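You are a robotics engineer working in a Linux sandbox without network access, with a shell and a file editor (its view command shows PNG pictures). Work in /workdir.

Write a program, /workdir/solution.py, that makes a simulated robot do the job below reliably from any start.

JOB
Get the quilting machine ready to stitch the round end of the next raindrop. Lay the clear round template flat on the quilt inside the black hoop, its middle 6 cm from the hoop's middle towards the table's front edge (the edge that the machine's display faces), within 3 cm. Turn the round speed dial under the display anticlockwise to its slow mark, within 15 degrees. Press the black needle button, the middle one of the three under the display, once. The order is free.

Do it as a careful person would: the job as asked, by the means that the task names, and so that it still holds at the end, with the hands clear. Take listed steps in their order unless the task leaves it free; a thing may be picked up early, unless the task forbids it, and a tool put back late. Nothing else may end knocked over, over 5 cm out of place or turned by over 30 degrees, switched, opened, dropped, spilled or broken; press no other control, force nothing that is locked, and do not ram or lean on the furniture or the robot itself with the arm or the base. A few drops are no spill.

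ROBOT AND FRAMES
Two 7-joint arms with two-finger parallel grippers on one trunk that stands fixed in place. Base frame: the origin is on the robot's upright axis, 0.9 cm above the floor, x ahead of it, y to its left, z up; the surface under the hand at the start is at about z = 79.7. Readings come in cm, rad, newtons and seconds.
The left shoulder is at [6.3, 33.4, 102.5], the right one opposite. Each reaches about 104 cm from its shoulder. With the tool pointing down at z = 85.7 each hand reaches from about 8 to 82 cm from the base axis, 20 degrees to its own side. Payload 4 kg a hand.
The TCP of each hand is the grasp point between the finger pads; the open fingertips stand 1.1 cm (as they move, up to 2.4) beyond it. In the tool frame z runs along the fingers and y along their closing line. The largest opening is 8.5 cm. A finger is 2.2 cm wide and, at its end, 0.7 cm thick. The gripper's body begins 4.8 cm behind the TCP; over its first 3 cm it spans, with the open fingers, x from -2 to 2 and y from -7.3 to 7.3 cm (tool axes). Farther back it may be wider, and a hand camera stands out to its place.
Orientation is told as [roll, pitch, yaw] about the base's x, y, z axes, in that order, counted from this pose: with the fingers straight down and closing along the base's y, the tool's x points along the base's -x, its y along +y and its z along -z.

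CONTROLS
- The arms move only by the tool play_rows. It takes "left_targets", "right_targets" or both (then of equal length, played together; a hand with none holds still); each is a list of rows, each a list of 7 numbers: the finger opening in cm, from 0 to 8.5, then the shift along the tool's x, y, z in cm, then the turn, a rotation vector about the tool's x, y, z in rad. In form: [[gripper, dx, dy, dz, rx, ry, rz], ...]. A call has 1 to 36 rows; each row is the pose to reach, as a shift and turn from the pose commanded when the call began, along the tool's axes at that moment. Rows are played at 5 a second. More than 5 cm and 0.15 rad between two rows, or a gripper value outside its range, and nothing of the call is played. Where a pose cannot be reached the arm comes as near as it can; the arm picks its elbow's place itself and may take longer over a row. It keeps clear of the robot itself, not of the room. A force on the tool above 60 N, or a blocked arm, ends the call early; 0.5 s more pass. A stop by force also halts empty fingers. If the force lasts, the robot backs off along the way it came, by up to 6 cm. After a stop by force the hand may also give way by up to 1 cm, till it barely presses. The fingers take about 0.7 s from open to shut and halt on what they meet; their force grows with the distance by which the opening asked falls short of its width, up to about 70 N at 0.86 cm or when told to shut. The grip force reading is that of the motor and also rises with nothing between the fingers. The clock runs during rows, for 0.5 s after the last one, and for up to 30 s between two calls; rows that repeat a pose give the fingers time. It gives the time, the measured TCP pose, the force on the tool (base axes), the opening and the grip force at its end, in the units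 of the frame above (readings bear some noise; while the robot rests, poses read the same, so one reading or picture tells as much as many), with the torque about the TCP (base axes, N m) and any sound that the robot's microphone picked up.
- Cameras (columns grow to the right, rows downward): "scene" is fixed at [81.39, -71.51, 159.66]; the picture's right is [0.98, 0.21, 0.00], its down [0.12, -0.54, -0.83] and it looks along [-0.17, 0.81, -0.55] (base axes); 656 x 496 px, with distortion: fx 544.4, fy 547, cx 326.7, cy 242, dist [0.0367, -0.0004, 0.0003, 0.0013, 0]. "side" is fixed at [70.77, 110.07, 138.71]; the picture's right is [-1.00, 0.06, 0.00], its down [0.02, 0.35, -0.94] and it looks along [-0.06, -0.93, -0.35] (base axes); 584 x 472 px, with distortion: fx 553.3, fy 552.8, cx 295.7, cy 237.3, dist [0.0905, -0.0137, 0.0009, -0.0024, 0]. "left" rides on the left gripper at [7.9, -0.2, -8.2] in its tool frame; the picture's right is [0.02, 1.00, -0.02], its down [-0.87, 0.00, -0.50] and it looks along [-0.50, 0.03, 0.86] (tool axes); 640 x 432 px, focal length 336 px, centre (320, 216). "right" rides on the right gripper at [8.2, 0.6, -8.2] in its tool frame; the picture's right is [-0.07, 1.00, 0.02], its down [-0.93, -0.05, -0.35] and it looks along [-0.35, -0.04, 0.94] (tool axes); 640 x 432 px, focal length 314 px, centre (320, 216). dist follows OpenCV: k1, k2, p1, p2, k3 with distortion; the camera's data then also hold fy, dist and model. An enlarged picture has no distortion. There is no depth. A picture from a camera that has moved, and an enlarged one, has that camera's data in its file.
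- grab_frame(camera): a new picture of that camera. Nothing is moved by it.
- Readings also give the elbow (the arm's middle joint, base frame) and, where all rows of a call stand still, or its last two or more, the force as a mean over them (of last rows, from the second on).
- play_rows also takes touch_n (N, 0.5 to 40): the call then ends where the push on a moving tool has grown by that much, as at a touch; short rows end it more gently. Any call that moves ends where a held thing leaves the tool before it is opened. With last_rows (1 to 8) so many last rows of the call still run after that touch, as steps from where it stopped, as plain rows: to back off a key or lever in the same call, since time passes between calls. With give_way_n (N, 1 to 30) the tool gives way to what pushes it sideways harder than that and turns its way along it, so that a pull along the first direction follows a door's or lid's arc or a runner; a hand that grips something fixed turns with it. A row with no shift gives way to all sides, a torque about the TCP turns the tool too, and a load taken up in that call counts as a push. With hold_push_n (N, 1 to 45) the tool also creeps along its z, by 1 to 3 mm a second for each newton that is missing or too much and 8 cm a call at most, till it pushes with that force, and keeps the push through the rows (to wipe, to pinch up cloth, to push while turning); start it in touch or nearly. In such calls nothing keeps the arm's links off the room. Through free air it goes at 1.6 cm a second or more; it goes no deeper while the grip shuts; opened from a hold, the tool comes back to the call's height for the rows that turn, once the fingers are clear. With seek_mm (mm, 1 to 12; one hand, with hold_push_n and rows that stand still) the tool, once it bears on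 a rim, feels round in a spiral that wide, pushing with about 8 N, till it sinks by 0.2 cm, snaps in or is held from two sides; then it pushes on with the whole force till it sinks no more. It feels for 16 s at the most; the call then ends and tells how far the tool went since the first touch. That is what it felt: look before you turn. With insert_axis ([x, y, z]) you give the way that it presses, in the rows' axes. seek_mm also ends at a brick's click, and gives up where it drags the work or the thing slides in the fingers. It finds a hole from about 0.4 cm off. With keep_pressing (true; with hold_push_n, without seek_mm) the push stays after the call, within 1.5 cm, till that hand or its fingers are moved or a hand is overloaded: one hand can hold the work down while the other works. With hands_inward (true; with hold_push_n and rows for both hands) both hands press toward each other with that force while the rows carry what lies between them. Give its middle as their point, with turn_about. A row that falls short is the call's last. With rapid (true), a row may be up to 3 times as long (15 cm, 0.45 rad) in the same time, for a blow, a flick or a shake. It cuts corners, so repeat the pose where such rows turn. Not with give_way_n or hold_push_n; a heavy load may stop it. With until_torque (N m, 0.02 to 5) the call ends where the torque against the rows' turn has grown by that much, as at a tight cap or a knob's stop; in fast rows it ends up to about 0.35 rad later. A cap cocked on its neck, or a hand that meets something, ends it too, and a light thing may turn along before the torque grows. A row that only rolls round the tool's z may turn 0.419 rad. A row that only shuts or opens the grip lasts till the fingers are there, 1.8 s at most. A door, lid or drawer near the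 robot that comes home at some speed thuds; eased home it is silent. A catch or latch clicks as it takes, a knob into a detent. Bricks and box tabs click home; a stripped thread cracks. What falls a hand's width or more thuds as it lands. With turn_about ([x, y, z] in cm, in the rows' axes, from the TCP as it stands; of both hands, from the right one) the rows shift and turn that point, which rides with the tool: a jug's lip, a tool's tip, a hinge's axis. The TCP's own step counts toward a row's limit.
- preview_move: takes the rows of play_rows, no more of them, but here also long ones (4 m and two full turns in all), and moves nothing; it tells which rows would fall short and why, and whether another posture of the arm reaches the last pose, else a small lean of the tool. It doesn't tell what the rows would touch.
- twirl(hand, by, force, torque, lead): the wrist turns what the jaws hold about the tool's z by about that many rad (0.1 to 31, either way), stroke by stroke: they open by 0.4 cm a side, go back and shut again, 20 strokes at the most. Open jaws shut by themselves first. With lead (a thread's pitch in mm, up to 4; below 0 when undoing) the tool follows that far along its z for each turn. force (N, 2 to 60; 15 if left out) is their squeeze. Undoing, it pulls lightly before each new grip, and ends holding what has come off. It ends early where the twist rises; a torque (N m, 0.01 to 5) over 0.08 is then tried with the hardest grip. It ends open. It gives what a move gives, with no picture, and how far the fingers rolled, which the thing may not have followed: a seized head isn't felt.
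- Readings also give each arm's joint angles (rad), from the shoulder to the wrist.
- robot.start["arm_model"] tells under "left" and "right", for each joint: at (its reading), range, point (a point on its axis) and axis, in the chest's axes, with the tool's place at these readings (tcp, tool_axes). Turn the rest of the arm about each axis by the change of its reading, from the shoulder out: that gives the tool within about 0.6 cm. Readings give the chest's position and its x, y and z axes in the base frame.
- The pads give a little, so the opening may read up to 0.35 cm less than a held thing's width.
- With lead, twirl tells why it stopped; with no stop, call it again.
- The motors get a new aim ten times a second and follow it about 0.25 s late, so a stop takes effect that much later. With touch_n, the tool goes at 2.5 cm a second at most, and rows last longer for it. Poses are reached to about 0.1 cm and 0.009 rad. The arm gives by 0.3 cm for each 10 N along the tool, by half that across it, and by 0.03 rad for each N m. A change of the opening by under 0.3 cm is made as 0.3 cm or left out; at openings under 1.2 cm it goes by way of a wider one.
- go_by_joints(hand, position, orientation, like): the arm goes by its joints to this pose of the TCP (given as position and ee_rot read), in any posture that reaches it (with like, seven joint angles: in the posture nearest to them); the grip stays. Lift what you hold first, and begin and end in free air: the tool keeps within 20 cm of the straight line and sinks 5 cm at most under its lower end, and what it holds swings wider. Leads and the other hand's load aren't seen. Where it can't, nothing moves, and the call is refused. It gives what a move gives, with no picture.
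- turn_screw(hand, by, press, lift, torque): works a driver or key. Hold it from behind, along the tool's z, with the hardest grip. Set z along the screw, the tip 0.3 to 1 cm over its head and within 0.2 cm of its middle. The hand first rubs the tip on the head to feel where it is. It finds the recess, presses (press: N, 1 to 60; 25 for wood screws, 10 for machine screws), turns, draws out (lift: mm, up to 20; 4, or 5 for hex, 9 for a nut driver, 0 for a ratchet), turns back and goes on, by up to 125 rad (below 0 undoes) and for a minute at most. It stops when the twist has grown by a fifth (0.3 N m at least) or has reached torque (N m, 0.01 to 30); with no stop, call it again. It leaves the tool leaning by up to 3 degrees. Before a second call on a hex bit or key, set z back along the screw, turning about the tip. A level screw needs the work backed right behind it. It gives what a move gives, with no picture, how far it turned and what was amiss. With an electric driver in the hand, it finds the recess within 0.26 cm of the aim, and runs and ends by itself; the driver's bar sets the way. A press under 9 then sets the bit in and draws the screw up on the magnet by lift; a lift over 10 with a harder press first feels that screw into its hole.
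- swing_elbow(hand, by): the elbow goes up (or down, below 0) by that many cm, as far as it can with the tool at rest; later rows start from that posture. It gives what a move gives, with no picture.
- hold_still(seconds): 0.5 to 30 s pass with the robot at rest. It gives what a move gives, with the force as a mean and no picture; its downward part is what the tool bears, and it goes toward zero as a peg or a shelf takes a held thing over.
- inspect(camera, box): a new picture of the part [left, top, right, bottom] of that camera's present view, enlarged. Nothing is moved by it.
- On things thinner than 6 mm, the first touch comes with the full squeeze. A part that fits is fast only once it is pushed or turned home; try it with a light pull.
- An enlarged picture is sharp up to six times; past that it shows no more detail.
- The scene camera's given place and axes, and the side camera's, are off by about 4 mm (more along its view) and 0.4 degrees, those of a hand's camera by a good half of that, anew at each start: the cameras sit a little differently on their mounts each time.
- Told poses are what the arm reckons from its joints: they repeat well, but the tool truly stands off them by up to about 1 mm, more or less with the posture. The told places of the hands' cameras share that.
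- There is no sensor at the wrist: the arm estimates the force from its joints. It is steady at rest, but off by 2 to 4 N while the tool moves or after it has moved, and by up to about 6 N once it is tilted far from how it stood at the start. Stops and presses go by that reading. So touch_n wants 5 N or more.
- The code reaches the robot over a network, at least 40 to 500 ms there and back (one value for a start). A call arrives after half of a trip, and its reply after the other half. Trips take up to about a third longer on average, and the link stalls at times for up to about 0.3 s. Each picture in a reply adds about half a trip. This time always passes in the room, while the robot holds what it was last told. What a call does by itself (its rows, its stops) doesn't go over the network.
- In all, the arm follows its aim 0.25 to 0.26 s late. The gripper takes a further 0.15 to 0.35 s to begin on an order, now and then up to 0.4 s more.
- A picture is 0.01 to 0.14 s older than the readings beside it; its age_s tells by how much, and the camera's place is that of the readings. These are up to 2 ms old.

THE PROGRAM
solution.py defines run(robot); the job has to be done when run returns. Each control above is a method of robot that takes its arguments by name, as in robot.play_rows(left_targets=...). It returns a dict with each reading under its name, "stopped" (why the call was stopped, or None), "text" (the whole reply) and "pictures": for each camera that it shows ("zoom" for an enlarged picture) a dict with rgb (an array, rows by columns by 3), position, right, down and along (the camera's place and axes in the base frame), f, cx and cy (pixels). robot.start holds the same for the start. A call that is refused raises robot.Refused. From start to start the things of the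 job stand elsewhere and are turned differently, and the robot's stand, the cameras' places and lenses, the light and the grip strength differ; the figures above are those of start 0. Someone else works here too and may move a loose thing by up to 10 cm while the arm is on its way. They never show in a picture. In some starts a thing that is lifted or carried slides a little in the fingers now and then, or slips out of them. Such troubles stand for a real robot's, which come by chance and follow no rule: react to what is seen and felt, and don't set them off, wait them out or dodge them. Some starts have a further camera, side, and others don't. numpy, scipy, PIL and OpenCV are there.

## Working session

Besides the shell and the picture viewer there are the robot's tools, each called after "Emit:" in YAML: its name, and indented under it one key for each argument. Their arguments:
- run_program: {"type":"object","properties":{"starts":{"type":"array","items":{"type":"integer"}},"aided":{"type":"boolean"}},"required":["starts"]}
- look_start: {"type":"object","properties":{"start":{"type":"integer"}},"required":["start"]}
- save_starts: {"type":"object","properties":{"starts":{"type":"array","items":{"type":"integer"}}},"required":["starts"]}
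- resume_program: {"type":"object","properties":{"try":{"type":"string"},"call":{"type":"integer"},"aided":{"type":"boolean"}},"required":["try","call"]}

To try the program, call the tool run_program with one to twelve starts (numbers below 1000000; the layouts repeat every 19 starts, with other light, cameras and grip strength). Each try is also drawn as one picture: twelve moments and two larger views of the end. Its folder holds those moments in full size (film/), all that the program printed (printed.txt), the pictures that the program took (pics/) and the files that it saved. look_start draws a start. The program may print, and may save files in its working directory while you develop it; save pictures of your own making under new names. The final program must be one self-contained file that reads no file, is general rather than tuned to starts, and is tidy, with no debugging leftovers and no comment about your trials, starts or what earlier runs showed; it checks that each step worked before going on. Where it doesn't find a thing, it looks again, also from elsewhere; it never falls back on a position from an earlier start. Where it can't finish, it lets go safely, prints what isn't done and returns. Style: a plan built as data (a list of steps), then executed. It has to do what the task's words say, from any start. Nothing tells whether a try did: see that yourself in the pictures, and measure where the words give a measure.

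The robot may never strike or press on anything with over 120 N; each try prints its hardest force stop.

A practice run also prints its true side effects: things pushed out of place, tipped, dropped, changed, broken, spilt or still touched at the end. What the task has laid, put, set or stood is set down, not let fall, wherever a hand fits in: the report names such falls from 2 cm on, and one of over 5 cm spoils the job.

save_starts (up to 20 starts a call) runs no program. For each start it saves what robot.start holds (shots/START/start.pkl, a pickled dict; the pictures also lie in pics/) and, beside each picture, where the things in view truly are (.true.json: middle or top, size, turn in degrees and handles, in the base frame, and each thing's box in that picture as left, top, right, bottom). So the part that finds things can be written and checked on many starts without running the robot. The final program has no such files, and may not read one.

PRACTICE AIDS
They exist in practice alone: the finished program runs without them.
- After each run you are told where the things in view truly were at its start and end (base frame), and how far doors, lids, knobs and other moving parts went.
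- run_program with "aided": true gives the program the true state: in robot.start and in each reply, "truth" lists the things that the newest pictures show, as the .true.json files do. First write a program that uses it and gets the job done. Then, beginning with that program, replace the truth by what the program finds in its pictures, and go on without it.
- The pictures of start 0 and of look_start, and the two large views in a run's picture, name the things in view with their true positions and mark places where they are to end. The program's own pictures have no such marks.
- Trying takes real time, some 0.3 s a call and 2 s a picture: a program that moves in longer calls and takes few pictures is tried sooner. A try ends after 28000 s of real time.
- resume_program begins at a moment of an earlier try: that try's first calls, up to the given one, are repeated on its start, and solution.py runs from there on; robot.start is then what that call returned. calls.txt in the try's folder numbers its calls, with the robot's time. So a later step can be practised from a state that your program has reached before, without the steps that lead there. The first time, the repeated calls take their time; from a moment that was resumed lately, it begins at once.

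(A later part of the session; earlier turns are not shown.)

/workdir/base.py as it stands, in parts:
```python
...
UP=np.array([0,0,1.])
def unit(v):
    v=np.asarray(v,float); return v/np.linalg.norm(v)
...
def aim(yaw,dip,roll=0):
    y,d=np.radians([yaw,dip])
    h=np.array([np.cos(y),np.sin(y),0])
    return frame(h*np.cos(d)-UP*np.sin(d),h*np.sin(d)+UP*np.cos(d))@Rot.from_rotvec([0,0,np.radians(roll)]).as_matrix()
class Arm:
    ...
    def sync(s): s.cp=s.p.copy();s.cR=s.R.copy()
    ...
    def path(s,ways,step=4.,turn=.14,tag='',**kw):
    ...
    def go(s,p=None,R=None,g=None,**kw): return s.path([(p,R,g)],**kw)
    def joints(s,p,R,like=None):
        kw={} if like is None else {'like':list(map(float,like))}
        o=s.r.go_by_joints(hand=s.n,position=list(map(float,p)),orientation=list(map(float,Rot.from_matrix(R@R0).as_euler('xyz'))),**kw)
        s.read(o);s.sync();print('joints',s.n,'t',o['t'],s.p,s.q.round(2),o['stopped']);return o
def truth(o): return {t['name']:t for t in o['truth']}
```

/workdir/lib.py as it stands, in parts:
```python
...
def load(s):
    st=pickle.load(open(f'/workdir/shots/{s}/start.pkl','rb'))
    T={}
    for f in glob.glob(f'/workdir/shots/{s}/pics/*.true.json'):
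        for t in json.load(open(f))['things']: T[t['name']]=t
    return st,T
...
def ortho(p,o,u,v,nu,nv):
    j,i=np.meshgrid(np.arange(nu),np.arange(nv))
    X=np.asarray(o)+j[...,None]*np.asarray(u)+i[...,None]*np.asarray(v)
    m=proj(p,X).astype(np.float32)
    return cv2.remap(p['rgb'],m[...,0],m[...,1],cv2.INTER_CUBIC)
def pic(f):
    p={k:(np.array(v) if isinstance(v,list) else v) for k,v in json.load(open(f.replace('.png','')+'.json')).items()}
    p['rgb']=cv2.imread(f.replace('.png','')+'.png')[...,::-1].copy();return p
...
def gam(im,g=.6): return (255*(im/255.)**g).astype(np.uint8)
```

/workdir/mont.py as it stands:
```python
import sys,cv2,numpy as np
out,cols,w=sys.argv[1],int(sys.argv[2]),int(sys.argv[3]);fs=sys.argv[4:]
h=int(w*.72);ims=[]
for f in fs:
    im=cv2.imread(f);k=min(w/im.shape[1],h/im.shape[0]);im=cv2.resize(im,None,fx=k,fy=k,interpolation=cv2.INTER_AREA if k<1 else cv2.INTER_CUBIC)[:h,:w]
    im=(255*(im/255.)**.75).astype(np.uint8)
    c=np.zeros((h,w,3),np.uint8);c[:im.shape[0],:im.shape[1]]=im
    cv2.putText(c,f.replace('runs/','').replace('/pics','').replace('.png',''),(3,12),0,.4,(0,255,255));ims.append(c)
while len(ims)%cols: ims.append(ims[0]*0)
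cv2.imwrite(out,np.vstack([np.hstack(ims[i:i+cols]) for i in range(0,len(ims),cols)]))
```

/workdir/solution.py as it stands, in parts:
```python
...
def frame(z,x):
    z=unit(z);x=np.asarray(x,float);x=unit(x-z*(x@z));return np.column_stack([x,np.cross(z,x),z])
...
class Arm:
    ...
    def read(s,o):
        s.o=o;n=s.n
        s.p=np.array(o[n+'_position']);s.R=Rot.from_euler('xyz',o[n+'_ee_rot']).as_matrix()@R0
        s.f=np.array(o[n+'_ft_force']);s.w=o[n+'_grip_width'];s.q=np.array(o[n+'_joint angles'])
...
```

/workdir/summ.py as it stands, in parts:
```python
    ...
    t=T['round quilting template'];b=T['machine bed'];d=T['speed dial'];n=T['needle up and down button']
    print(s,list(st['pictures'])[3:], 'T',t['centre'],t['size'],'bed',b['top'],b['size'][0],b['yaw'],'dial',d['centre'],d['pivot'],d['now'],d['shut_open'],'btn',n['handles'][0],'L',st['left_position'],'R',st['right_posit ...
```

View /workdir/pics/o.png

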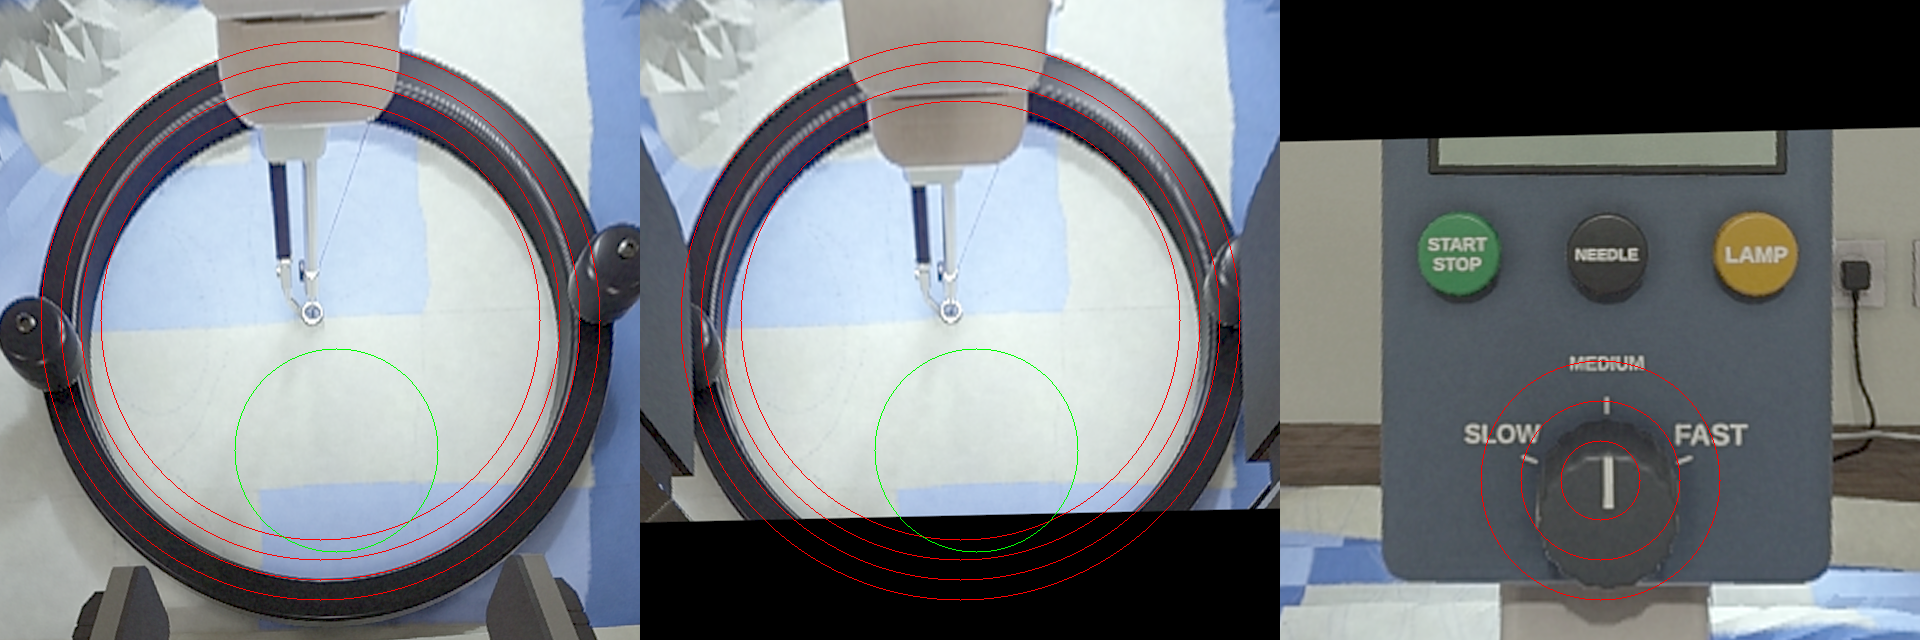

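```bash
cd /workdir; python3 - <<'E'
from lib import *
ims=[]
for s,c in ((14,'scene'),(16,'scene'),(4,'scene')):
    st,T=load(s)
    im=gam(ortho(st['pictures'][c],[40,50,74],[0,-.2,0],[-.2,0,0],500,350),.5)
    for x in range(-20,40,10): cv2.putText(im,'-%d'%x,(250,int((40-x)*5)+4),0,.4,(255,255,0))
    ims.append(im[...,::-1])
cv2.imwrite('pics/o.png',np.hstack(ims))
E
cat > kin.py <<'E'
import numpy as np
from scipy.spatial.transform import Rotation as Rot
def fk(m,q,chest=np.array([0,0,102.47])):
    R=np.eye(3);t=chest.copy();P=[];A=[]
    for a,p,d in zip(np.array(m['axis']),np.array(m['point']),q-np.array(m['at'])):
        P.append(R@p+t);A.append(R@a)
        Ri=Rot.from_rotvec(a*d).as_matrix();t=t+R@(p-Ri@p);R=R@Ri
    return R@m['tcp']+t,R@np.array(m['tool_axes']).T,np.array(P),np.array(A)
def ik(m,p,R,q):
    lo,hi=np.array(m['range']).T;q=np.array(q,float)
    for _ in range(60):
        t,Rt,P,A=fk(m,q)
        e=np.r_[(p-t)/30,Rot.from_matrix(R@Rt.T).as_rotvec()]
        if np.linalg.norm(e)<1e-3: return q
        J=np.vstack([np.cross(A,t-P).T/30,A.T])
        d=J.T@np.linalg.solve(J@J.T+.003*np.eye(6),e)
        q=np.clip(q+d*min(1,.4/abs(d).max()),lo,hi)
E
python3 - <<'E'
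from lib import *;from kin import *;from base import *
st,T=load(0);m=st['arm_model']['left']
rng=np.random.default_rng(0);lo,hi=np.array(m['range']).T
np.set_printoptions(suppress=True,precision=2,linewidth=150)
for p in ([25,-15,80],[29,-15,70],[82,20,83]):
    print(p);out=[]
    for k in range(150):
        q=ik(m,np.array(p),aim(-45,40,-90),rng.uniform(lo,hi)*.7)
        if q is None: continue
        P=fk(m,q)[2]
        if P[3][2]>110: out.append((min((q-lo).min(),(hi-q).min()),np.abs(q[[0,2,4,6]]).max(),q,P[3],P[5]))
    out.sort(key=lambda o:o[1])
    for o in out[:24:3]: print('  ',round(o[0],2),*o[2:])
E
```

```text
[25, -15, 80]
   0.25 [ 0.85  1.13 -0.94  2.28 -0.87 -1.47 -0.94] [ 31.54   4.99 120.74] [ 8.23  1.78 99.88]
   0.25 [ 0.84  1.16 -0.98  2.28 -0.87 -1.51 -0.92] [ 32.33   5.12 119.79] [ 8.23  1.78 99.88]
   0.25 [ 0.93  1.05 -0.81  2.29 -0.88 -1.36 -1.03] [ 28.32   4.5  123.91] [ 8.23  1.79 99.88]
   0.24 [ 1.02  0.97 -0.66  2.29 -0.87 -1.25 -1.13] [ 24.56   4.   126.66] [ 8.24  1.78 99.88]
   0.25 [ 0.76  1.31 -1.15  2.28 -0.84 -1.68 -0.78] [ 36.03   5.86 113.99] [ 8.23  1.78 99.88]
   0.23 [ 1.25  0.86 -0.33  2.3  -0.82 -1.03 -1.34] [ 16.41   3.13 130.21] [ 8.24  1.78 99.89]
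   0.23 [ 1.49  0.82 -0.01  2.31 -0.72 -0.86 -1.55] [  8.98   2.51 131.31] [ 8.25  1.79 99.89]
   0.22 [ 1.75  0.84  0.34  2.31 -0.54 -0.71 -1.84] [  1.12   2.02 130.51] [ 8.25  1.78 99.89]
[29, -15, 70]
   0.34 [ 0.8   1.37 -0.76  2.2  -0.58 -1.48 -0.98] [ 35.29   4.06 111.13] [12.23  1.78 89.88]
   0.33 [ 0.84  1.33 -0.7   2.2  -0.59 -1.44 -1.04] [ 33.74   3.09 112.77] [12.24  1.78 89.88]
   0.33 [ 0.97  1.24 -0.51  2.2  -0.6  -1.32 -1.22] [ 28.81   0.58 116.57] [12.24  1.78 89.88]
   0.33 [ 1.08  1.18 -0.37  2.2  -0.59 -1.23 -1.36] [ 24.69  -1.06 118.61] [12.24  1.78 89.88]
   0.32 [ 1.35  1.12 -0.03  2.21 -0.52 -1.05 -1.67] [ 14.88  -3.86 120.71] [12.24  1.78 89.89]
   0.31 [ 1.41  1.12  0.06  2.22 -0.49 -1.01 -1.75] [ 12.44  -4.35 120.73] [12.25  1.78 89.89]
   0.3 [ 1.81  1.23  0.57  2.23 -0.2  -0.83 -2.36] [ -2.97  -5.68 116.39] [12.25  1.77 89.91]
   0.33 [ 1.13  1.16 -0.3   2.21  2.56  1.19  1.73] [ 22.84  -1.69 119.29] [12.22  1.75 89.9 ]
[82, 20, 83]
   1.07 [-0.35  1.13 -0.61  1.26 -0.52  0.33 -0.11] [ 41.33  46.74 120.73] [ 65.21  36.77 102.88]
   1.05 [-0.38  1.15 -0.67  1.26 -0.36  0.32 -0.23] [ 41.27  47.79 120.01] [ 65.22  36.77 102.88]
   1.03 [-0.4   1.17 -0.72  1.26 -0.23  0.3  -0.33] [ 41.22  48.62 119.39] [ 65.21  36.77 102.88]
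   1.02 [-0.42  1.18 -0.76  1.26 -0.11  0.3  -0.43] [ 41.18  49.29 118.82] [ 65.22  36.77 102.88]
   0.97 [-0.46  1.23 -0.89  1.26  0.26  0.31 -0.71] [ 41.08  51.19 116.94] [ 65.23  36.78 102.88]
   0.96 [-0.46  1.24 -0.9   1.26  0.29  0.31 -0.74] [ 41.07  51.35 116.75] [ 65.23  36.78 102.88]
   1.12 [-0.26  1.08 -0.39  1.27 -0.93  0.42  0.16] [ 41.56  42.92 122.65] [ 65.21  36.76 102.88]
   1.13 [-0.23  1.07 -0.33  1.27 -1.    0.45  0.21] [ 41.61  41.93 123.02] [ 65.2   36.77 102.88]
```

View /workdir/pics/o.png

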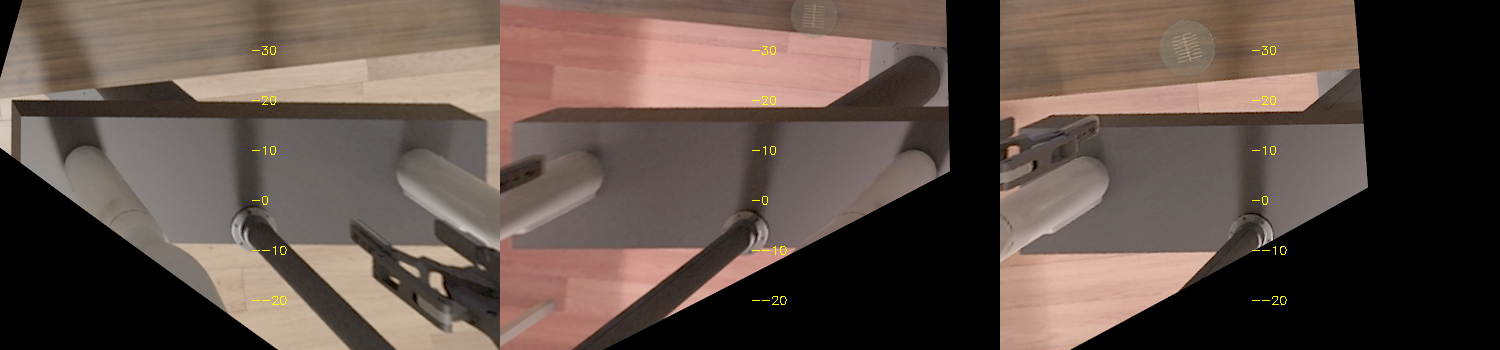

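```bash
cd /workdir; cat >> base.py <<'E'
def show(robot,cam,tag=''):
    o=robot.grab_frame(camera=cam);t=truth(o).get('round quilting template')
    print('   TRUE',tag,t and {k:t[k] for k in ('centre','tilt','yaw','foot_top_z')});return t
def proj(p,X):
    d=np.asarray(X,float)-p['position'];z=d@p['along']
    return np.array([p['cx']+p['f']*(d@p['right'])/z,p['cy']+p['f']*(d@p['down'])/z])
def zoom(robot,cam,X,h=70,tag=''):
    p=robot.start['pictures'][cam];H,W=p['rgb'].shape[:2]
    u,v=np.clip(proj(p,X),h,[W-h,H-h]).astype(int).tolist()
    o=robot.inspect(camera=cam,box=[u-h,v-h,u+h,v+h]);t=truth(o).get('round quilting template')
    print('   TRUE',tag,t and {k:t[k] for k in ('centre','tilt','yaw','foot_top_z')});return t
def tipz(w): return 2.4-1.3*(w/8.5)**2.2
E
cat base.py - > solution.py <<'E'
def run(robot):
    T=truth(robot.start);L=Arm(robot,'left');R=Arm(robot,'right')
    bed=np.array(T['machine bed']['top']);s=T['machine bed']['size'][0]/34
    n=unit(T['speed dial']['axis']);l=np.cross(UP,n);yaw=np.degrees(np.arctan2(n[1],n[0]));z=bed[2]
    t=T['round quilting template'];c=np.array(t['centre']);c[2]=z;r=t['size'][0]/2
    e=bed-n*57.5*s;e=e+l*(-13-e[1])
    D=aim(yaw,90,180)
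    R.path([(e+n*3-l*10+UP*8,D,0),(e+n*3-l*10+UP*3.5,D,0)])
    R.go(R.cp-UP*2.5,touch_n=6,step=.25,tag='table %.2f'%z)
    R.path([(e+n*3-l*10+UP*4,D,0),(e-n*3-l*10+UP*4,D,0),(e-n*3-l*10+UP*1,D,0)])
    R.go(R.cp+n*4,touch_n=6,step=.25,tag='edge')
    d=(R.p-e)@n+1.1;print('edge off',d,(57.5*s-d)/s);e=e+n*d
    R.path([(R.p-n,D,0),(R.p-n+UP*5,D,0),(c+n*1.5+UP*6,D,0),(c+n*1.5+UP*3.6,D,0)])
    R.go(R.cp-UP*2,touch_n=6,step=.25,tag='disc')
    c2=e+n*1.2
    R.go(R.p+c2-c,step=1.2,hold_push_n=8,tag='drag');R.sync()
    R.go(R.p+UP*8,g=8.5)
    t=show(robot,'right',str(c2));c=np.array(t['centre']);c[2]=z
    R.go([45,-40,z+35])
    hd=yaw-45;h=np.array([np.cos(np.radians(hd)),np.sin(np.radians(hd)),0])
    def pose(far,tilt,dip,depth,w):
        A=aim(hd,dip,-90);up=-A[:,1] if A[2,1]<0 else A[:,1]
        rim=far+2*r*(-h*np.cos(np.radians(tilt))+UP*np.sin(np.radians(tilt)))
        return rim+A[:,2]*(depth-tipz(w))+up*w/2,A,w
    far=c+h*r-np.cross(UP,h)*.5
    p,A,w=pose(far,0,38,2.0,4.5)
    L.joints(p-h*2+UP*12,A,like=[.93,1.05,-.8,2.29,-.88,-1.36,-1.03])
    show(robot,'left')
    L.go(p-h*2.5,A,w,step=2);show(robot,'left')
    L.go(p,A,w,step=.5,touch_n=6);zoom(robot,'side',c)
    L.path([pose(far,a,38,2.0,4.5) for a in (5,10,15,20,25)],tag='lift');zoom(robot,'side',c)
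    L.path([pose(far,a,38,2.0,w) for a,w in ((27,3.7),(29,2.9),(31,2.1),(33,1.4),(35,1.4))],tag='narrow');zoom(robot,'side',c)
    L.path([pose(far,38,38,2.0,.6)[:2]+(0,)]*3,tag='shut');zoom(robot,'side',c)
    L.path([(L.cp+UP*1+n*8,aim(hd,32,-90),0),(L.cp+UP*5+n*15,None,0)],step=2);show(robot,'left')
    goal=bed-n*7.3*s-l*.9+UP*.5;far=goal+h*r
    p,A,w=pose(far,32,32,2.0,.6)
    L.go(p+UP*5,A,0,step=3);show(robot,'left');zoom(robot,'scene',goal,100)
    L.go(p,A,0,step=.5,touch_n=5);zoom(robot,'scene',goal,100)
    L.path([pose(far,a,d,k,w) for a,d,k,w in ((32,32,2,1.5),(32,32,2,1.5),(32,32,2,2),(30,36,2,2.5),(27,40,2,3),(23,44,2,3.5),(19,48,2,4),(15,50,1.8,4.5))]);zoom(robot,'scene',goal,100)
    L.path([pose(far,a,d,k,w) for a,d,k,w in ((12,50,1.2,4.5),(8,50,.6,4.5),(5,50,.1,4.5))]);zoom(robot,'scene',goal,100)
    L.path([(L.cp-L.cR[:,2]*1.5,None,None),(L.cp-L.cR[:,2]*10,None,None)],step=1);zoom(robot,'scene',goal,100,str(goal))
    L.go(bed-n*20+UP*14,aim(yaw,30),8.5);show(robot,'left')
    robot.inspect(camera='left',box=[200,120,440,320])
E
```

```text
(no output)
```

Emit:
run_program:
  starts: [0]
  aided: true

```text
start 0: the program crashed; ended at 26 s after 11 calls; force stops 0; side effects: none; picture: runs/003_start0/film.png
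truly, at the start (base frame, cm): round quilting template middle [41.6, 7.5, 80.0], turned 164.0 degrees; machine bed top [93.6, 18.1, 79.7], turned -88.0 degrees; speed dial middle [86.0, 17.7, 103.4], turned to 70.0 degrees (shut 0.0, open 140.0); needle up and down button middle [86.7, 17.8, 109.2], slid to -0.0 (shut 0.0, open 0.2)
truly, at the end (base frame, cm): round quilting template middle [46.8, 6.8, 80.0], turned 159.0 degrees; machine bed top [93.6, 18.1, 79.7], turned -88.0 degrees; speed dial middle [86.0, 17.7, 103.4], turned to 70.0 degrees (shut 0.0, open 140.0); needle up and down button middle [86.7, 17.8, 109.2], slid to -0.0 (shut 0.0, open 0.2)
truly, parts that move: speed dial turns from 0 (shut) to 140 (open) degrees: 70 at the start, 70 to 70 on the way, 70 at the end; needle up and down button slides from 0 (shut) to 2 (open) mm: -0 at the start, -0 to -0 on the way, -0 at the end
 much as was asked; the commanded pose now lies on the row's line, as far along as the tool got
 right t 6.9 p [ 31.27 -23.11  80.7 ] err [-0.04 -0.02  0.  ] 0.005 f [ 0.3 -2.  -0.2] w 0.0 gf 56.3 q [ 0.25  0.41 -0.15  2.39  0.18  0.35  2.63] None
edge right t 10.4 p [ 33.75 -23.11  80.67] err [-1.56 -0.18 -0.03] 0.004 f [ 0.2 -0.1 -1.8] w 0.0 gf 56.3 q [ 0.21  0.44 -0.16  2.32  0.19  0.39  2.65] stopped in row 13 (right hand): the force on the tool changed by as much as was asked; the commanded pose now lies on the row's line, as far along as the tool got
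edge off 0.5330927013203715 56.996523559864094
 right t 13.9 p [43.14  7.66 83.45] err [0.04 0.1  0.15] 0.002 f [ 0.   0.4 -2.1] w 0.0 gf 56.1 q [ 0.71  0.79 -0.21  1.41  0.18  0.96  2.22] None
disc right t 15.9 p [43.18  7.69 82.66] err [0.08 0.13 1.36] 0.004 f [-0.1 -1.3  0.4] w 0.0 gf 56.0 q [ 0.71  0.8  -0.21  1.42  0.18  0.94  2.22] stopped in row 6 (right hand): the force on the tool changed by as much as was asked; the commanded pose now lies on the row's line, as far along as the tool got
drag right t 20.3 p [ 37.28 -12.56  82.08] err [ 0.06  0.16 -0.58] 0.008 f [1.3 3.9 8.7] w 0.0 gf 55.8 q [ 0.37  0.52 -0.27  2.06  0.24  0.58  2.38] None
 right t 22.0 p [ 37.21 -12.75  89.56] err [-0.07 -0.19 -0.52] 0.012 f [-0.6 -0.9 -2.1] w 8.53 gf 0.0 q [ 0.3   0.37 -0.35  1.97  0.17  0.83  2.44] None
   TRUE [ 35.6437523  -12.90782585  79.7       ] {'centre': [46.8, 6.8, 80.0], 'tilt': 0, 'yaw': 159.0, 'foot_top_z': [79.7, 80.3]}
 right t 25.8 p [ 44.94 -40.11 114.39] err [-0.06 -0.11 -0.31] 0.005 f [-1.5 -0.2 -2.8] w 8.53 gf 0.1 q [-0.91  0.35 -1.08  1.3   0.3   1.66  3.06] None
Traceback (most recent call last):
  File "solution.py", line 88, in run
    L.joints(p-h*2+UP*12,A,like=[.93,1.05,-.8,2.29,-.88,-1.36,-1.03])
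    ~~~~~~~~^^^^^^^^^^^^^^^^^^^^^^^^^^^^^^^^^^^^^^^^^^^^^^^^^^^^^^^^^
  File "solution.py", line 47, in joints
    o=s.r.go_by_joints(hand=s.n,position=list(map(float,p)),orientation=list(map(float,Rot.from_matrix(R@R0).as_euler('xyz'))),**kw)
Refused: it found no way there; nothing moved
```

```bash
cd /workdir; head -3 runs/003_start0/printed.txt
```

```text
 right t 3.1 p [ 37.32 -22.87  83.17] err [ 0.01 -0.02 -0.03] 0.005 f [ 0.7  0.3 -0.8] w 0.0 gf 55.6 q [ 0.28  0.41 -0.04  2.19  0.03  0.55  2.83] None
table 79.70 right t 5.2 p [ 37.32 -22.8   82.07] err [0.01 0.05 1.37] 0.004 f [ 0.4  0.3 -0.1] w 0.0 gf 56.0 q [ 0.2   0.45 -0.15  2.2   0.14  0.51  2.73] stopped in row 7 (right hand): the force on the tool changed by as much as was asked; the commanded pose now lies on the row's line, as far along as the tool got
 right t 6.9 p [ 31.27 -23.11  80.7 ] err [-0.04 -0.02  0.  ] 0.005 f [ 0.3 -2.  -0.2] w 0.0 gf 56.3 q [ 0.25  0.41 -0.15  2.39  0.18  0.35  2.63] None
```

View /workdir/runs/003_start0/film.png

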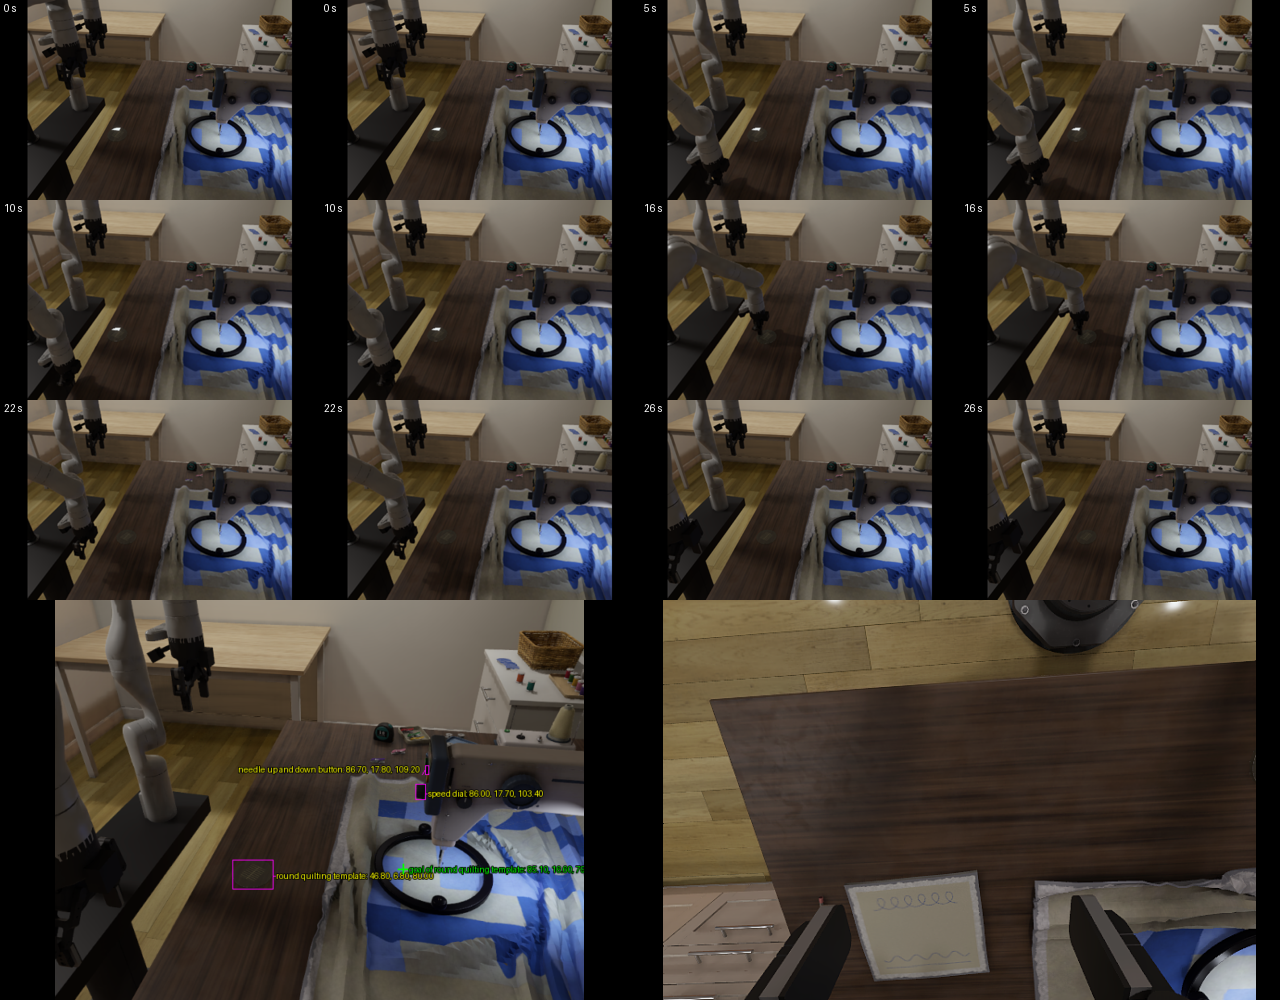

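```bash
cd /workdir; python3 - <<'E'
s=open('solution.py').read()
a=s.index("    R.path([(e+n*3-l*10+UP*8");b=s.index("    t=show(robot,'right',str(c2))")
s=s[:a]+'''    for w in (3,6,8.5):
        R.path([(e+n*3-l*10+UP*5,D,w),(e+n*3-l*10+UP*3,D,w)])
        R.go(R.cp-UP*2.5,touch_n=6,step=.25,tag='table %.2f'%z)
    R.path([(R.p+UP*6,D,0),(c+n*1.5+UP*6,D,0)])
    t=show(robot,'right');c=np.array(t['centre']);c[2]=z
    R.path([(c+UP*6,D,0),(c+UP*3.6,D,0)])
    R.go(R.cp-UP*2,touch_n=6,step=.25,tag='disc')
    R.go(R.p-l*3,step=.5,hold_push_n=8,tag='drag');R.sync()
    R.go(R.p+UP*5,g=6)
    t=show(robot,'right');c=np.array(t['centre']);c[2]=z
    c2=e+n*1.2;u=unit(c2-c);back=np.sqrt(r*r-9)+1.1
    D=frame(-UP,u);hz=UP*(tipz(6)+.2)
    R.path([(c-u*(back+1.2)+UP*6,D,6),(c-u*(back+1.2)+hz+UP,D,6)])
    R.path([(c-u*(back+1.2)+hz,D,6),(c2-u*back+hz,D,6)],step=.8,tag='push')
    R.path([(R.cp-u*.5,D,6),(R.cp-u*.5+UP*10,D,6)])
'''+s[b:]
s=s.replace('57.5*s','57*s')
open('solution.py','w').write(s)
E
```

```text
(no output)
```

Emit:
run_program:
  starts: [0]
  aided: true

```text
start 0: the program ran to its end; ended at 85 s after 46 calls; force stops 0; side effects: none; picture: runs/004_start0/film.png
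truly, at the start (base frame, cm): round quilting template middle [41.6, 7.5, 80.0], turned 164.0 degrees; machine bed top [93.6, 18.1, 79.7], turned -88.0 degrees; speed dial middle [86.0, 17.7, 103.4], turned to 70.0 degrees (shut 0.0, open 140.0); needle up and down button middle [86.7, 17.8, 109.2], slid to -0.0 (shut 0.0, open 0.2)
truly, at the end (base frame, cm): round quilting template middle [87.4, 16.1, 80.4], turned 160.0 degrees; machine bed top [93.6, 18.1, 79.7], turned -88.0 degrees; speed dial middle [86.0, 17.7, 103.4], turned to 70.0 degrees (shut 0.0, open 140.0); needle up and down button middle [86.7, 17.8, 109.2], slid to -0.0 (shut 0.0, open 0.2); start and stop button middle [86.6, 21.4, 109.2], slid to -0.0 (shut 0.0, open 0.2); machine lamp button middle [86.9, 14.2, 109.2], slid to -0.0 (shut 0.0, open 0.2); quilting hoop middle [91.6, 17.4, 82.1], turned -88.0 degrees; quilting foot middle [93.5, 19.2, 84.3], slid to -0.0 (shut 0.0, open 1.0); needle bar middle [93.7, 18.1, 84.4], slid to -0.0 (shut 0.0, open 3.4); thread tension dial middle [95.3, 14.0, 104.6], turned to 70.0 degrees (shut 0.0, open 140.0); machine power switch middle [95.5, 22.0, 107.7], turned to 7.0 degrees (shut -7.0, open 7.0); foot lifter lever middle [99.6, 22.6, 101.4], turned to -0.0 degrees (shut 0.0, open 50.0); patchwork quilt middle [103.0, 16.7, 80.8], its own corners [[64.3, 60.0, 80.1], [67.7, -28.1, 79.9], [141.5, -26.8, 80.1], [145.8, 61.4, 80.1]], 86% lying open; handwheel middle [106.0, 13.6, 108.5], turned to 0.0 degrees (shut 0.0, open 360.0)
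truly, parts that move: speed dial turns from 0 (shut) to 140 (open) degrees: 70 at the start, 70 to 70 on the way, 70 at the end; needle up and down button slides from 0 (shut) to 2 (open) mm: -0 at the start, -0 to -0 on the way, -0 at the end; quilting foot slides from 0 (shut) to 10 (open) mm: -0 at the start, -0 to -0 on the way, -0 at the end; needle bar slides from 0 (shut) to 34 (open) mm: -0 at the start, -0 to -0 on the way, -0 at the end; start and stop button slides from 0 (shut) to 2 (open) mm: -0 at the start, -0 to -0 on the way, -0 at the end; thread tension dial turns from 0 (shut) to 140 (open) degrees: 70 at the start, 70 to 70 on the way, 70 at the end; machine lamp button slides from 0 (shut) to 2 (open) mm: -0 at the start, -0 to -0 on the way, -0 at the end; foot lifter lever turns from 0 (shut) to 50 (open) degrees: -0 at the start, -0 to -0 on the way, -0 at the end
 0.4 -1.7 -2.8] w 4.52 gf 0.1 q [ 0.57  0.96 -0.99  2.34 -0.84 -1.31 -0.83] None
   TRUE  {'centre': [36.2, -13.5, 82.0], 'tilt': 24, 'yaw': 162.0, 'foot_top_z': [79.0, 85.0]}
narrow left t 58.0 p [ 33.09 -11.22  86.32] err [ 0.02  0.03 -0.01] 0.003 f [ 0.8 -3.8 -2.8] w 1.44 gf 0.0 q [ 0.57  0.94 -1.    2.35 -0.86 -1.31 -0.83] None
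   TRUE  {'centre': [36.8, -14.1, 82.7], 'tilt': 33, 'yaw': 164.0, 'foot_top_z': [78.8, 86.5]}
shut left t 59.9 p [ 33.15 -11.24  86.52] err [0.04 0.05 0.06] 0.006 f [ 0.1 -3.1 -0.8] w 0.6 gf 67.9 q [ 0.57  0.94 -1.    2.35 -0.86 -1.31 -0.83] None
   TRUE  {'centre': [36.9, -14.2, 82.9], 'tilt': 36, 'yaw': 165.0, 'foot_top_z': [78.7, 87.1]}
 left t 63.4 p [ 48.18 -10.55  91.49] err [0.08 0.14 0.03] 0.007 f [-0.1 -4.2 -3. ] w 0.6 gf 68.2 q [ 0.2   0.86 -0.96  2.17 -0.63 -0.92 -0.64] None
   TRUE  {'centre': [52.1, -13.7, 88.3], 'tilt': 32, 'yaw': 164.0, 'foot_top_z': [84.5, 92.1]}
 left t 68.0 p [83.14 19.62 91.22] err [-0.03  0.2   0.15] 0.007 f [ 1.2 -2.3 -3.4] w 0.6 gf 68.0 q [-0.49  1.13 -0.9   1.31 -0.15  0.23 -0.4 ] None
   TRUE  {'centre': [87.6, 16.1, 87.7], 'tilt': 32, 'yaw': 163.0, 'foot_top_z': [84.0, 91.5]}
   TRUE  {'centre': [87.5, 16.1, 87.8], 'tilt': 32, 'yaw': 163.0, 'foot_top_z': [84.0, 91.5]}
 left t 72.0 p [83.19 19.68 86.35] err [0.02 0.26 0.28] 0.008 f [ 2.  -2.7 -1.6] w 0.6 gf 68.3 q [-0.5   1.24 -0.92  1.32 -0.12  0.16 -0.33] None
   TRUE  {'centre': [87.6, 16.2, 82.9], 'tilt': 32, 'yaw': 163.0, 'foot_top_z': [79.1, 86.6]}
 left t 74.9 p [83.6  19.32 84.76] err [0.04 0.25 0.26] 0.007 f [-0.8 -1.5 -0.2] w 4.52 gf 0.0 q [-0.2   1.08 -0.48  1.08 -0.13  0.52 -0.65] None
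   TRUE  {'centre': [87.4, 16.1, 80.4], 'tilt': 0, 'yaw': 160.0, 'foot_top_z': [80.1, 80.7]}
 left t 76.8 p [82.49 20.22 84.25] err [-0.04  0.2   0.2 ] 0.007 f [-1.5 -2.1 -2.1] w 4.52 gf 0.0 q [-0.23  1.06 -0.5   1.14 -0.14  0.49 -0.63] None
   TRUE  {'centre': [87.4, 16.1, 80.4], 'tilt': 0, 'yaw': 160.0, 'foot_top_z': [80.1, 80.7]}
 left t 80.4 p [77.72 24.56 91.94] err [-0.08  0.18  0.23] 0.005 f [ 1.6 -2.5 -2.2] w 4.52 gf 0.0 q [-0.36  0.88 -0.55  1.29 -0.17  0.56 -0.61] None
   TRUE [85.91273559 16.89178971 80.2       ] {'centre': [87.4, 16.1, 80.4], 'tilt': 0, 'yaw': 160.0, 'foot_top_z': [80.1, 80.7]}
 left t 83.7 p [73.52 17.47 93.88] err [-0.1   0.17  0.18] 0.006 f [-0.6 -4.3 -0.2] w 8.53 gf 0.0 q [ 0.87  0.78  0.75  1.89 -0.04 -0.34 -0.56] None
   TRUE  {'centre': [87.4, 16.1, 80.4], 'tilt': 0, 'yaw': 160.0, 'foot_top_z': [80.1, 80.7]}
```

```bash
cd /workdir; head -26 runs/004_start0/printed.txt | sed 's/ q \[[^]]*\]//' | cut -c1-150; python3 mont.py pics/m.png 4 480 $(ls runs/004_start0/pics/*.png | tail -18 | sed '5d;10d')
```

```text
 right t 2.9 p [ 37.86 -22.84  82.68] err [ 0.02  0.01 -0.02] 0.004 f [ 1.  -1.1 -1.4] w 3.04 gf 0.1 None
table 79.70 right t 4.7 p [ 37.84 -22.85  82.03] err [ 0.   -0.    1.83] 0.004 f [ 0.5 -1.1 -0.7] w 3.04 gf 0.0 stopped in row 5 (right hand): the for
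 right t 6.0 p [ 37.87 -22.82  82.71] err [0.03 0.03 0.01] 0.007 f [ 1.4 -0.3  0.2] w 6.03 gf 0.1 None
table 79.70 right t 8.2 p [ 37.85 -22.85  81.58] err [ 0.01 -0.    1.38] 0.007 f [-0.3 -0.5  0.1] w 6.03 gf 0.5 stopped in row 7 (right hand): the for
 right t 9.4 p [ 37.84 -22.79  82.71] err [0.   0.06 0.01] 0.006 f [ 1.3 -0.2 -0.9] w 8.53 gf 0.1 None
table 79.70 right t 12.1 p [ 37.87 -22.84  80.77] err [0.03 0.01 0.57] 0.006 f [ 0.9  0.5 -0.2] w 8.53 gf 0.1 stopped in row 10 (right hand): the forc
 right t 15.0 p [43.04  7.66 85.73] err [-0.06  0.1   0.03] 0.004 f [-0.4 -2.9 -1.1] w 0.0 gf 56.2 None
   TRUE  {'centre': [41.6, 7.5, 80.0], 'tilt': 0, 'yaw': 164.0, 'foot_top_z': [79.7, 80.3]}
 right t 16.6 p [41.44  7.5  83.36] err [-0.16  0.    0.06] 0.002 f [ 1.2  0.2 -1.1] w 0.0 gf 56.3 None
disc right t 18.6 p [41.54  7.5  82.67] err [-0.06  0.    1.37] 0.002 f [ 0.6 -1.3 -1.2] w 0.0 gf 57.7 stopped in row 6 (right hand): the force on the
drag right t 20.6 p [41.72  4.93 82.65] err [ 0.06  0.43 -0.02] 0.009 f [-0.5  5.3  8.5] w 0.0 gf 60.0 None
 right t 22.4 p [41.59  4.54 87.03] err [-0.13 -0.39 -0.62] 0.008 f [-0.1 -0.3 -2.5] w 6.01 gf 0.0 None
   TRUE  {'centre': [41.6, 7.5, 80.0], 'tilt': 0, 'yaw': 164.0, 'foot_top_z': [79.7, 80.3]}
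 right t 25.9 p [43.36 13.24 82.02] err [-0.04 -0.43 -0.68] 0.009 f [ 0.   0.1 -2.2] w 6.01 gf 0.1 None
push right t 32.9 p [37.12 -8.   81.54] err [ 0.02 -0.09 -0.16] 0.004 f [1.5 4.1 5.7] w 6.03 gf 2.5 None
 right t 34.5 p [37.13 -7.84 91.17] err [-0.11 -0.41 -0.53] 0.007 f [-0.3 -1.3 -2.8] w 6.01 gf 0.1 None
   TRUE [ 35.64092001 -12.92911561  79.7       ] {'centre': [35.7, -13.0, 80.0], 'tilt': 0, 'yaw': 159.0, 'foot_top_z': [79.7, 80.3]}
 right t 37.2 p [ 41.86 -27.68 105.43] err [-3.14 12.32 -9.27] 0.002 f [-0.1  0.9 -2.5] w 6.01 gf 0.0 None
joints left t 48.0 [31.1  -9.49 93.54] [ 0.47  0.72 -1.18  2.37 -1.09 -1.19 -0.72] None
   TRUE  {'centre': [35.7, -13.0, 80.0], 'tilt': 0, 'yaw': 159.0, 'foot_top_z': [79.7, 80.3]}
 left t 50.8 p [30.79 -9.02 81.46] err [ 0.04  0.09 -0.06] 0.002 f [ 0.  -2.  -2.7] w 4.52 gf 0.1 None
   TRUE  {'centre': [35.7, -13.0, 80.0], 'tilt': 0, 'yaw': 159.0, 'foot_top_z': [79.7, 80.3]}
 left t 53.1 p [ 32.72 -10.75  81.53] err [0.13 0.06 0.01] 0.003 f [ 0.4 -1.5 -2. ] w 4.52 gf 0.5 None
   TRUE  {'centre': [35.7, -13.0, 80.0], 'tilt': 0, 'yaw': 159.0, 'foot_top_z': [79.7, 80.3]}
lift left t 55.4 p [ 33.28 -11.39  85.86] err [-0.01  0.06  0.03] 0.003 f [ 0.4 -1.7 -2.8] w 4.52 gf 0.1 None
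   TRUE  {'centre': [36.2, -13.5, 82.0], 'tilt': 24, 'yaw': 162.0, 'foot_top_z': [79.0, 85.0]}
```

View /workdir/pics/m.png

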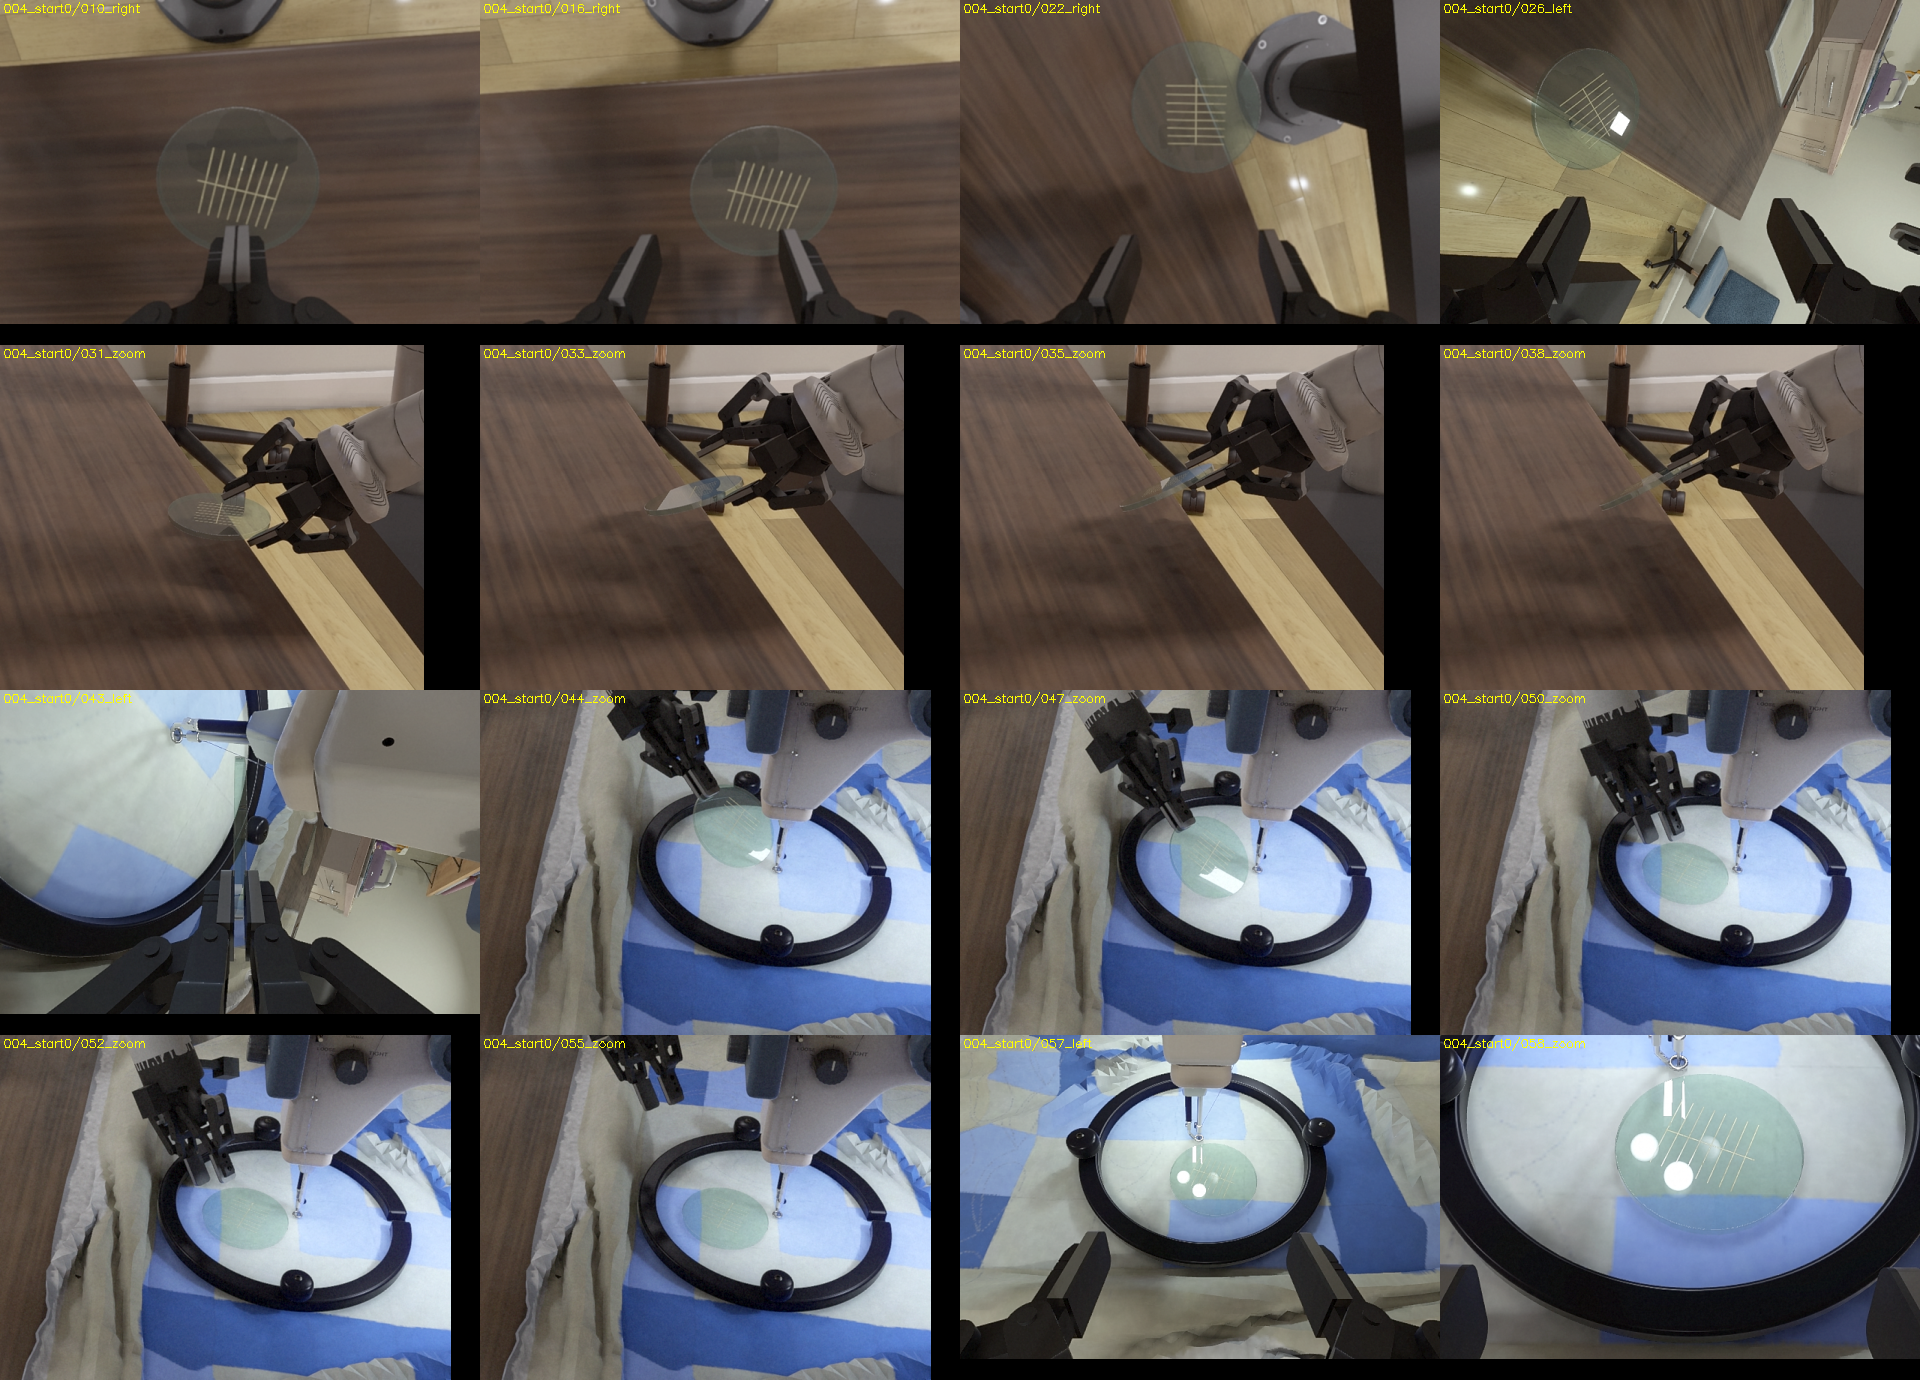

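```bash
cd /workdir; python3 - <<'E'
from lib import *
rows=[]
items=[]
for s in (1,6,10,13,14,16):
    st,T=load(s);items.append((st['pictures']['left' if s in(1,10,14) else 'right'],T['round quilting template']['centre']))
d='runs/004_start0/pics/'
items+=[(pic(d+'022_right'),[35.7,-13,80]),(pic(d+'026_left'),[35.7,-13,80]),(pic(d+'057_left'),[87.4,16.1,80.4])]
for p,c in items:
    im=ortho(p,np.array(c)+[10,10,0],[0,-.1,0],[-.1,0,0],200,200)
    L=np.log(cv2.GaussianBlur(im.astype(np.float32),(0,0),1)+8)
    def v(a,k): return np.repeat(np.clip(128+(a-np.median(a))*k,0,255).astype(np.uint8)[...,None],3,2)
    rows.append(np.vstack([gam(im),v(L[...,1]-L[...,0],600),v(L[...,1]-.7*L[...,0]-.3*L[...,2],900)]))
cv2.imwrite('pics/o.png',np.hstack(rows)[...,::-1])
E
```

```text
(no output)
```

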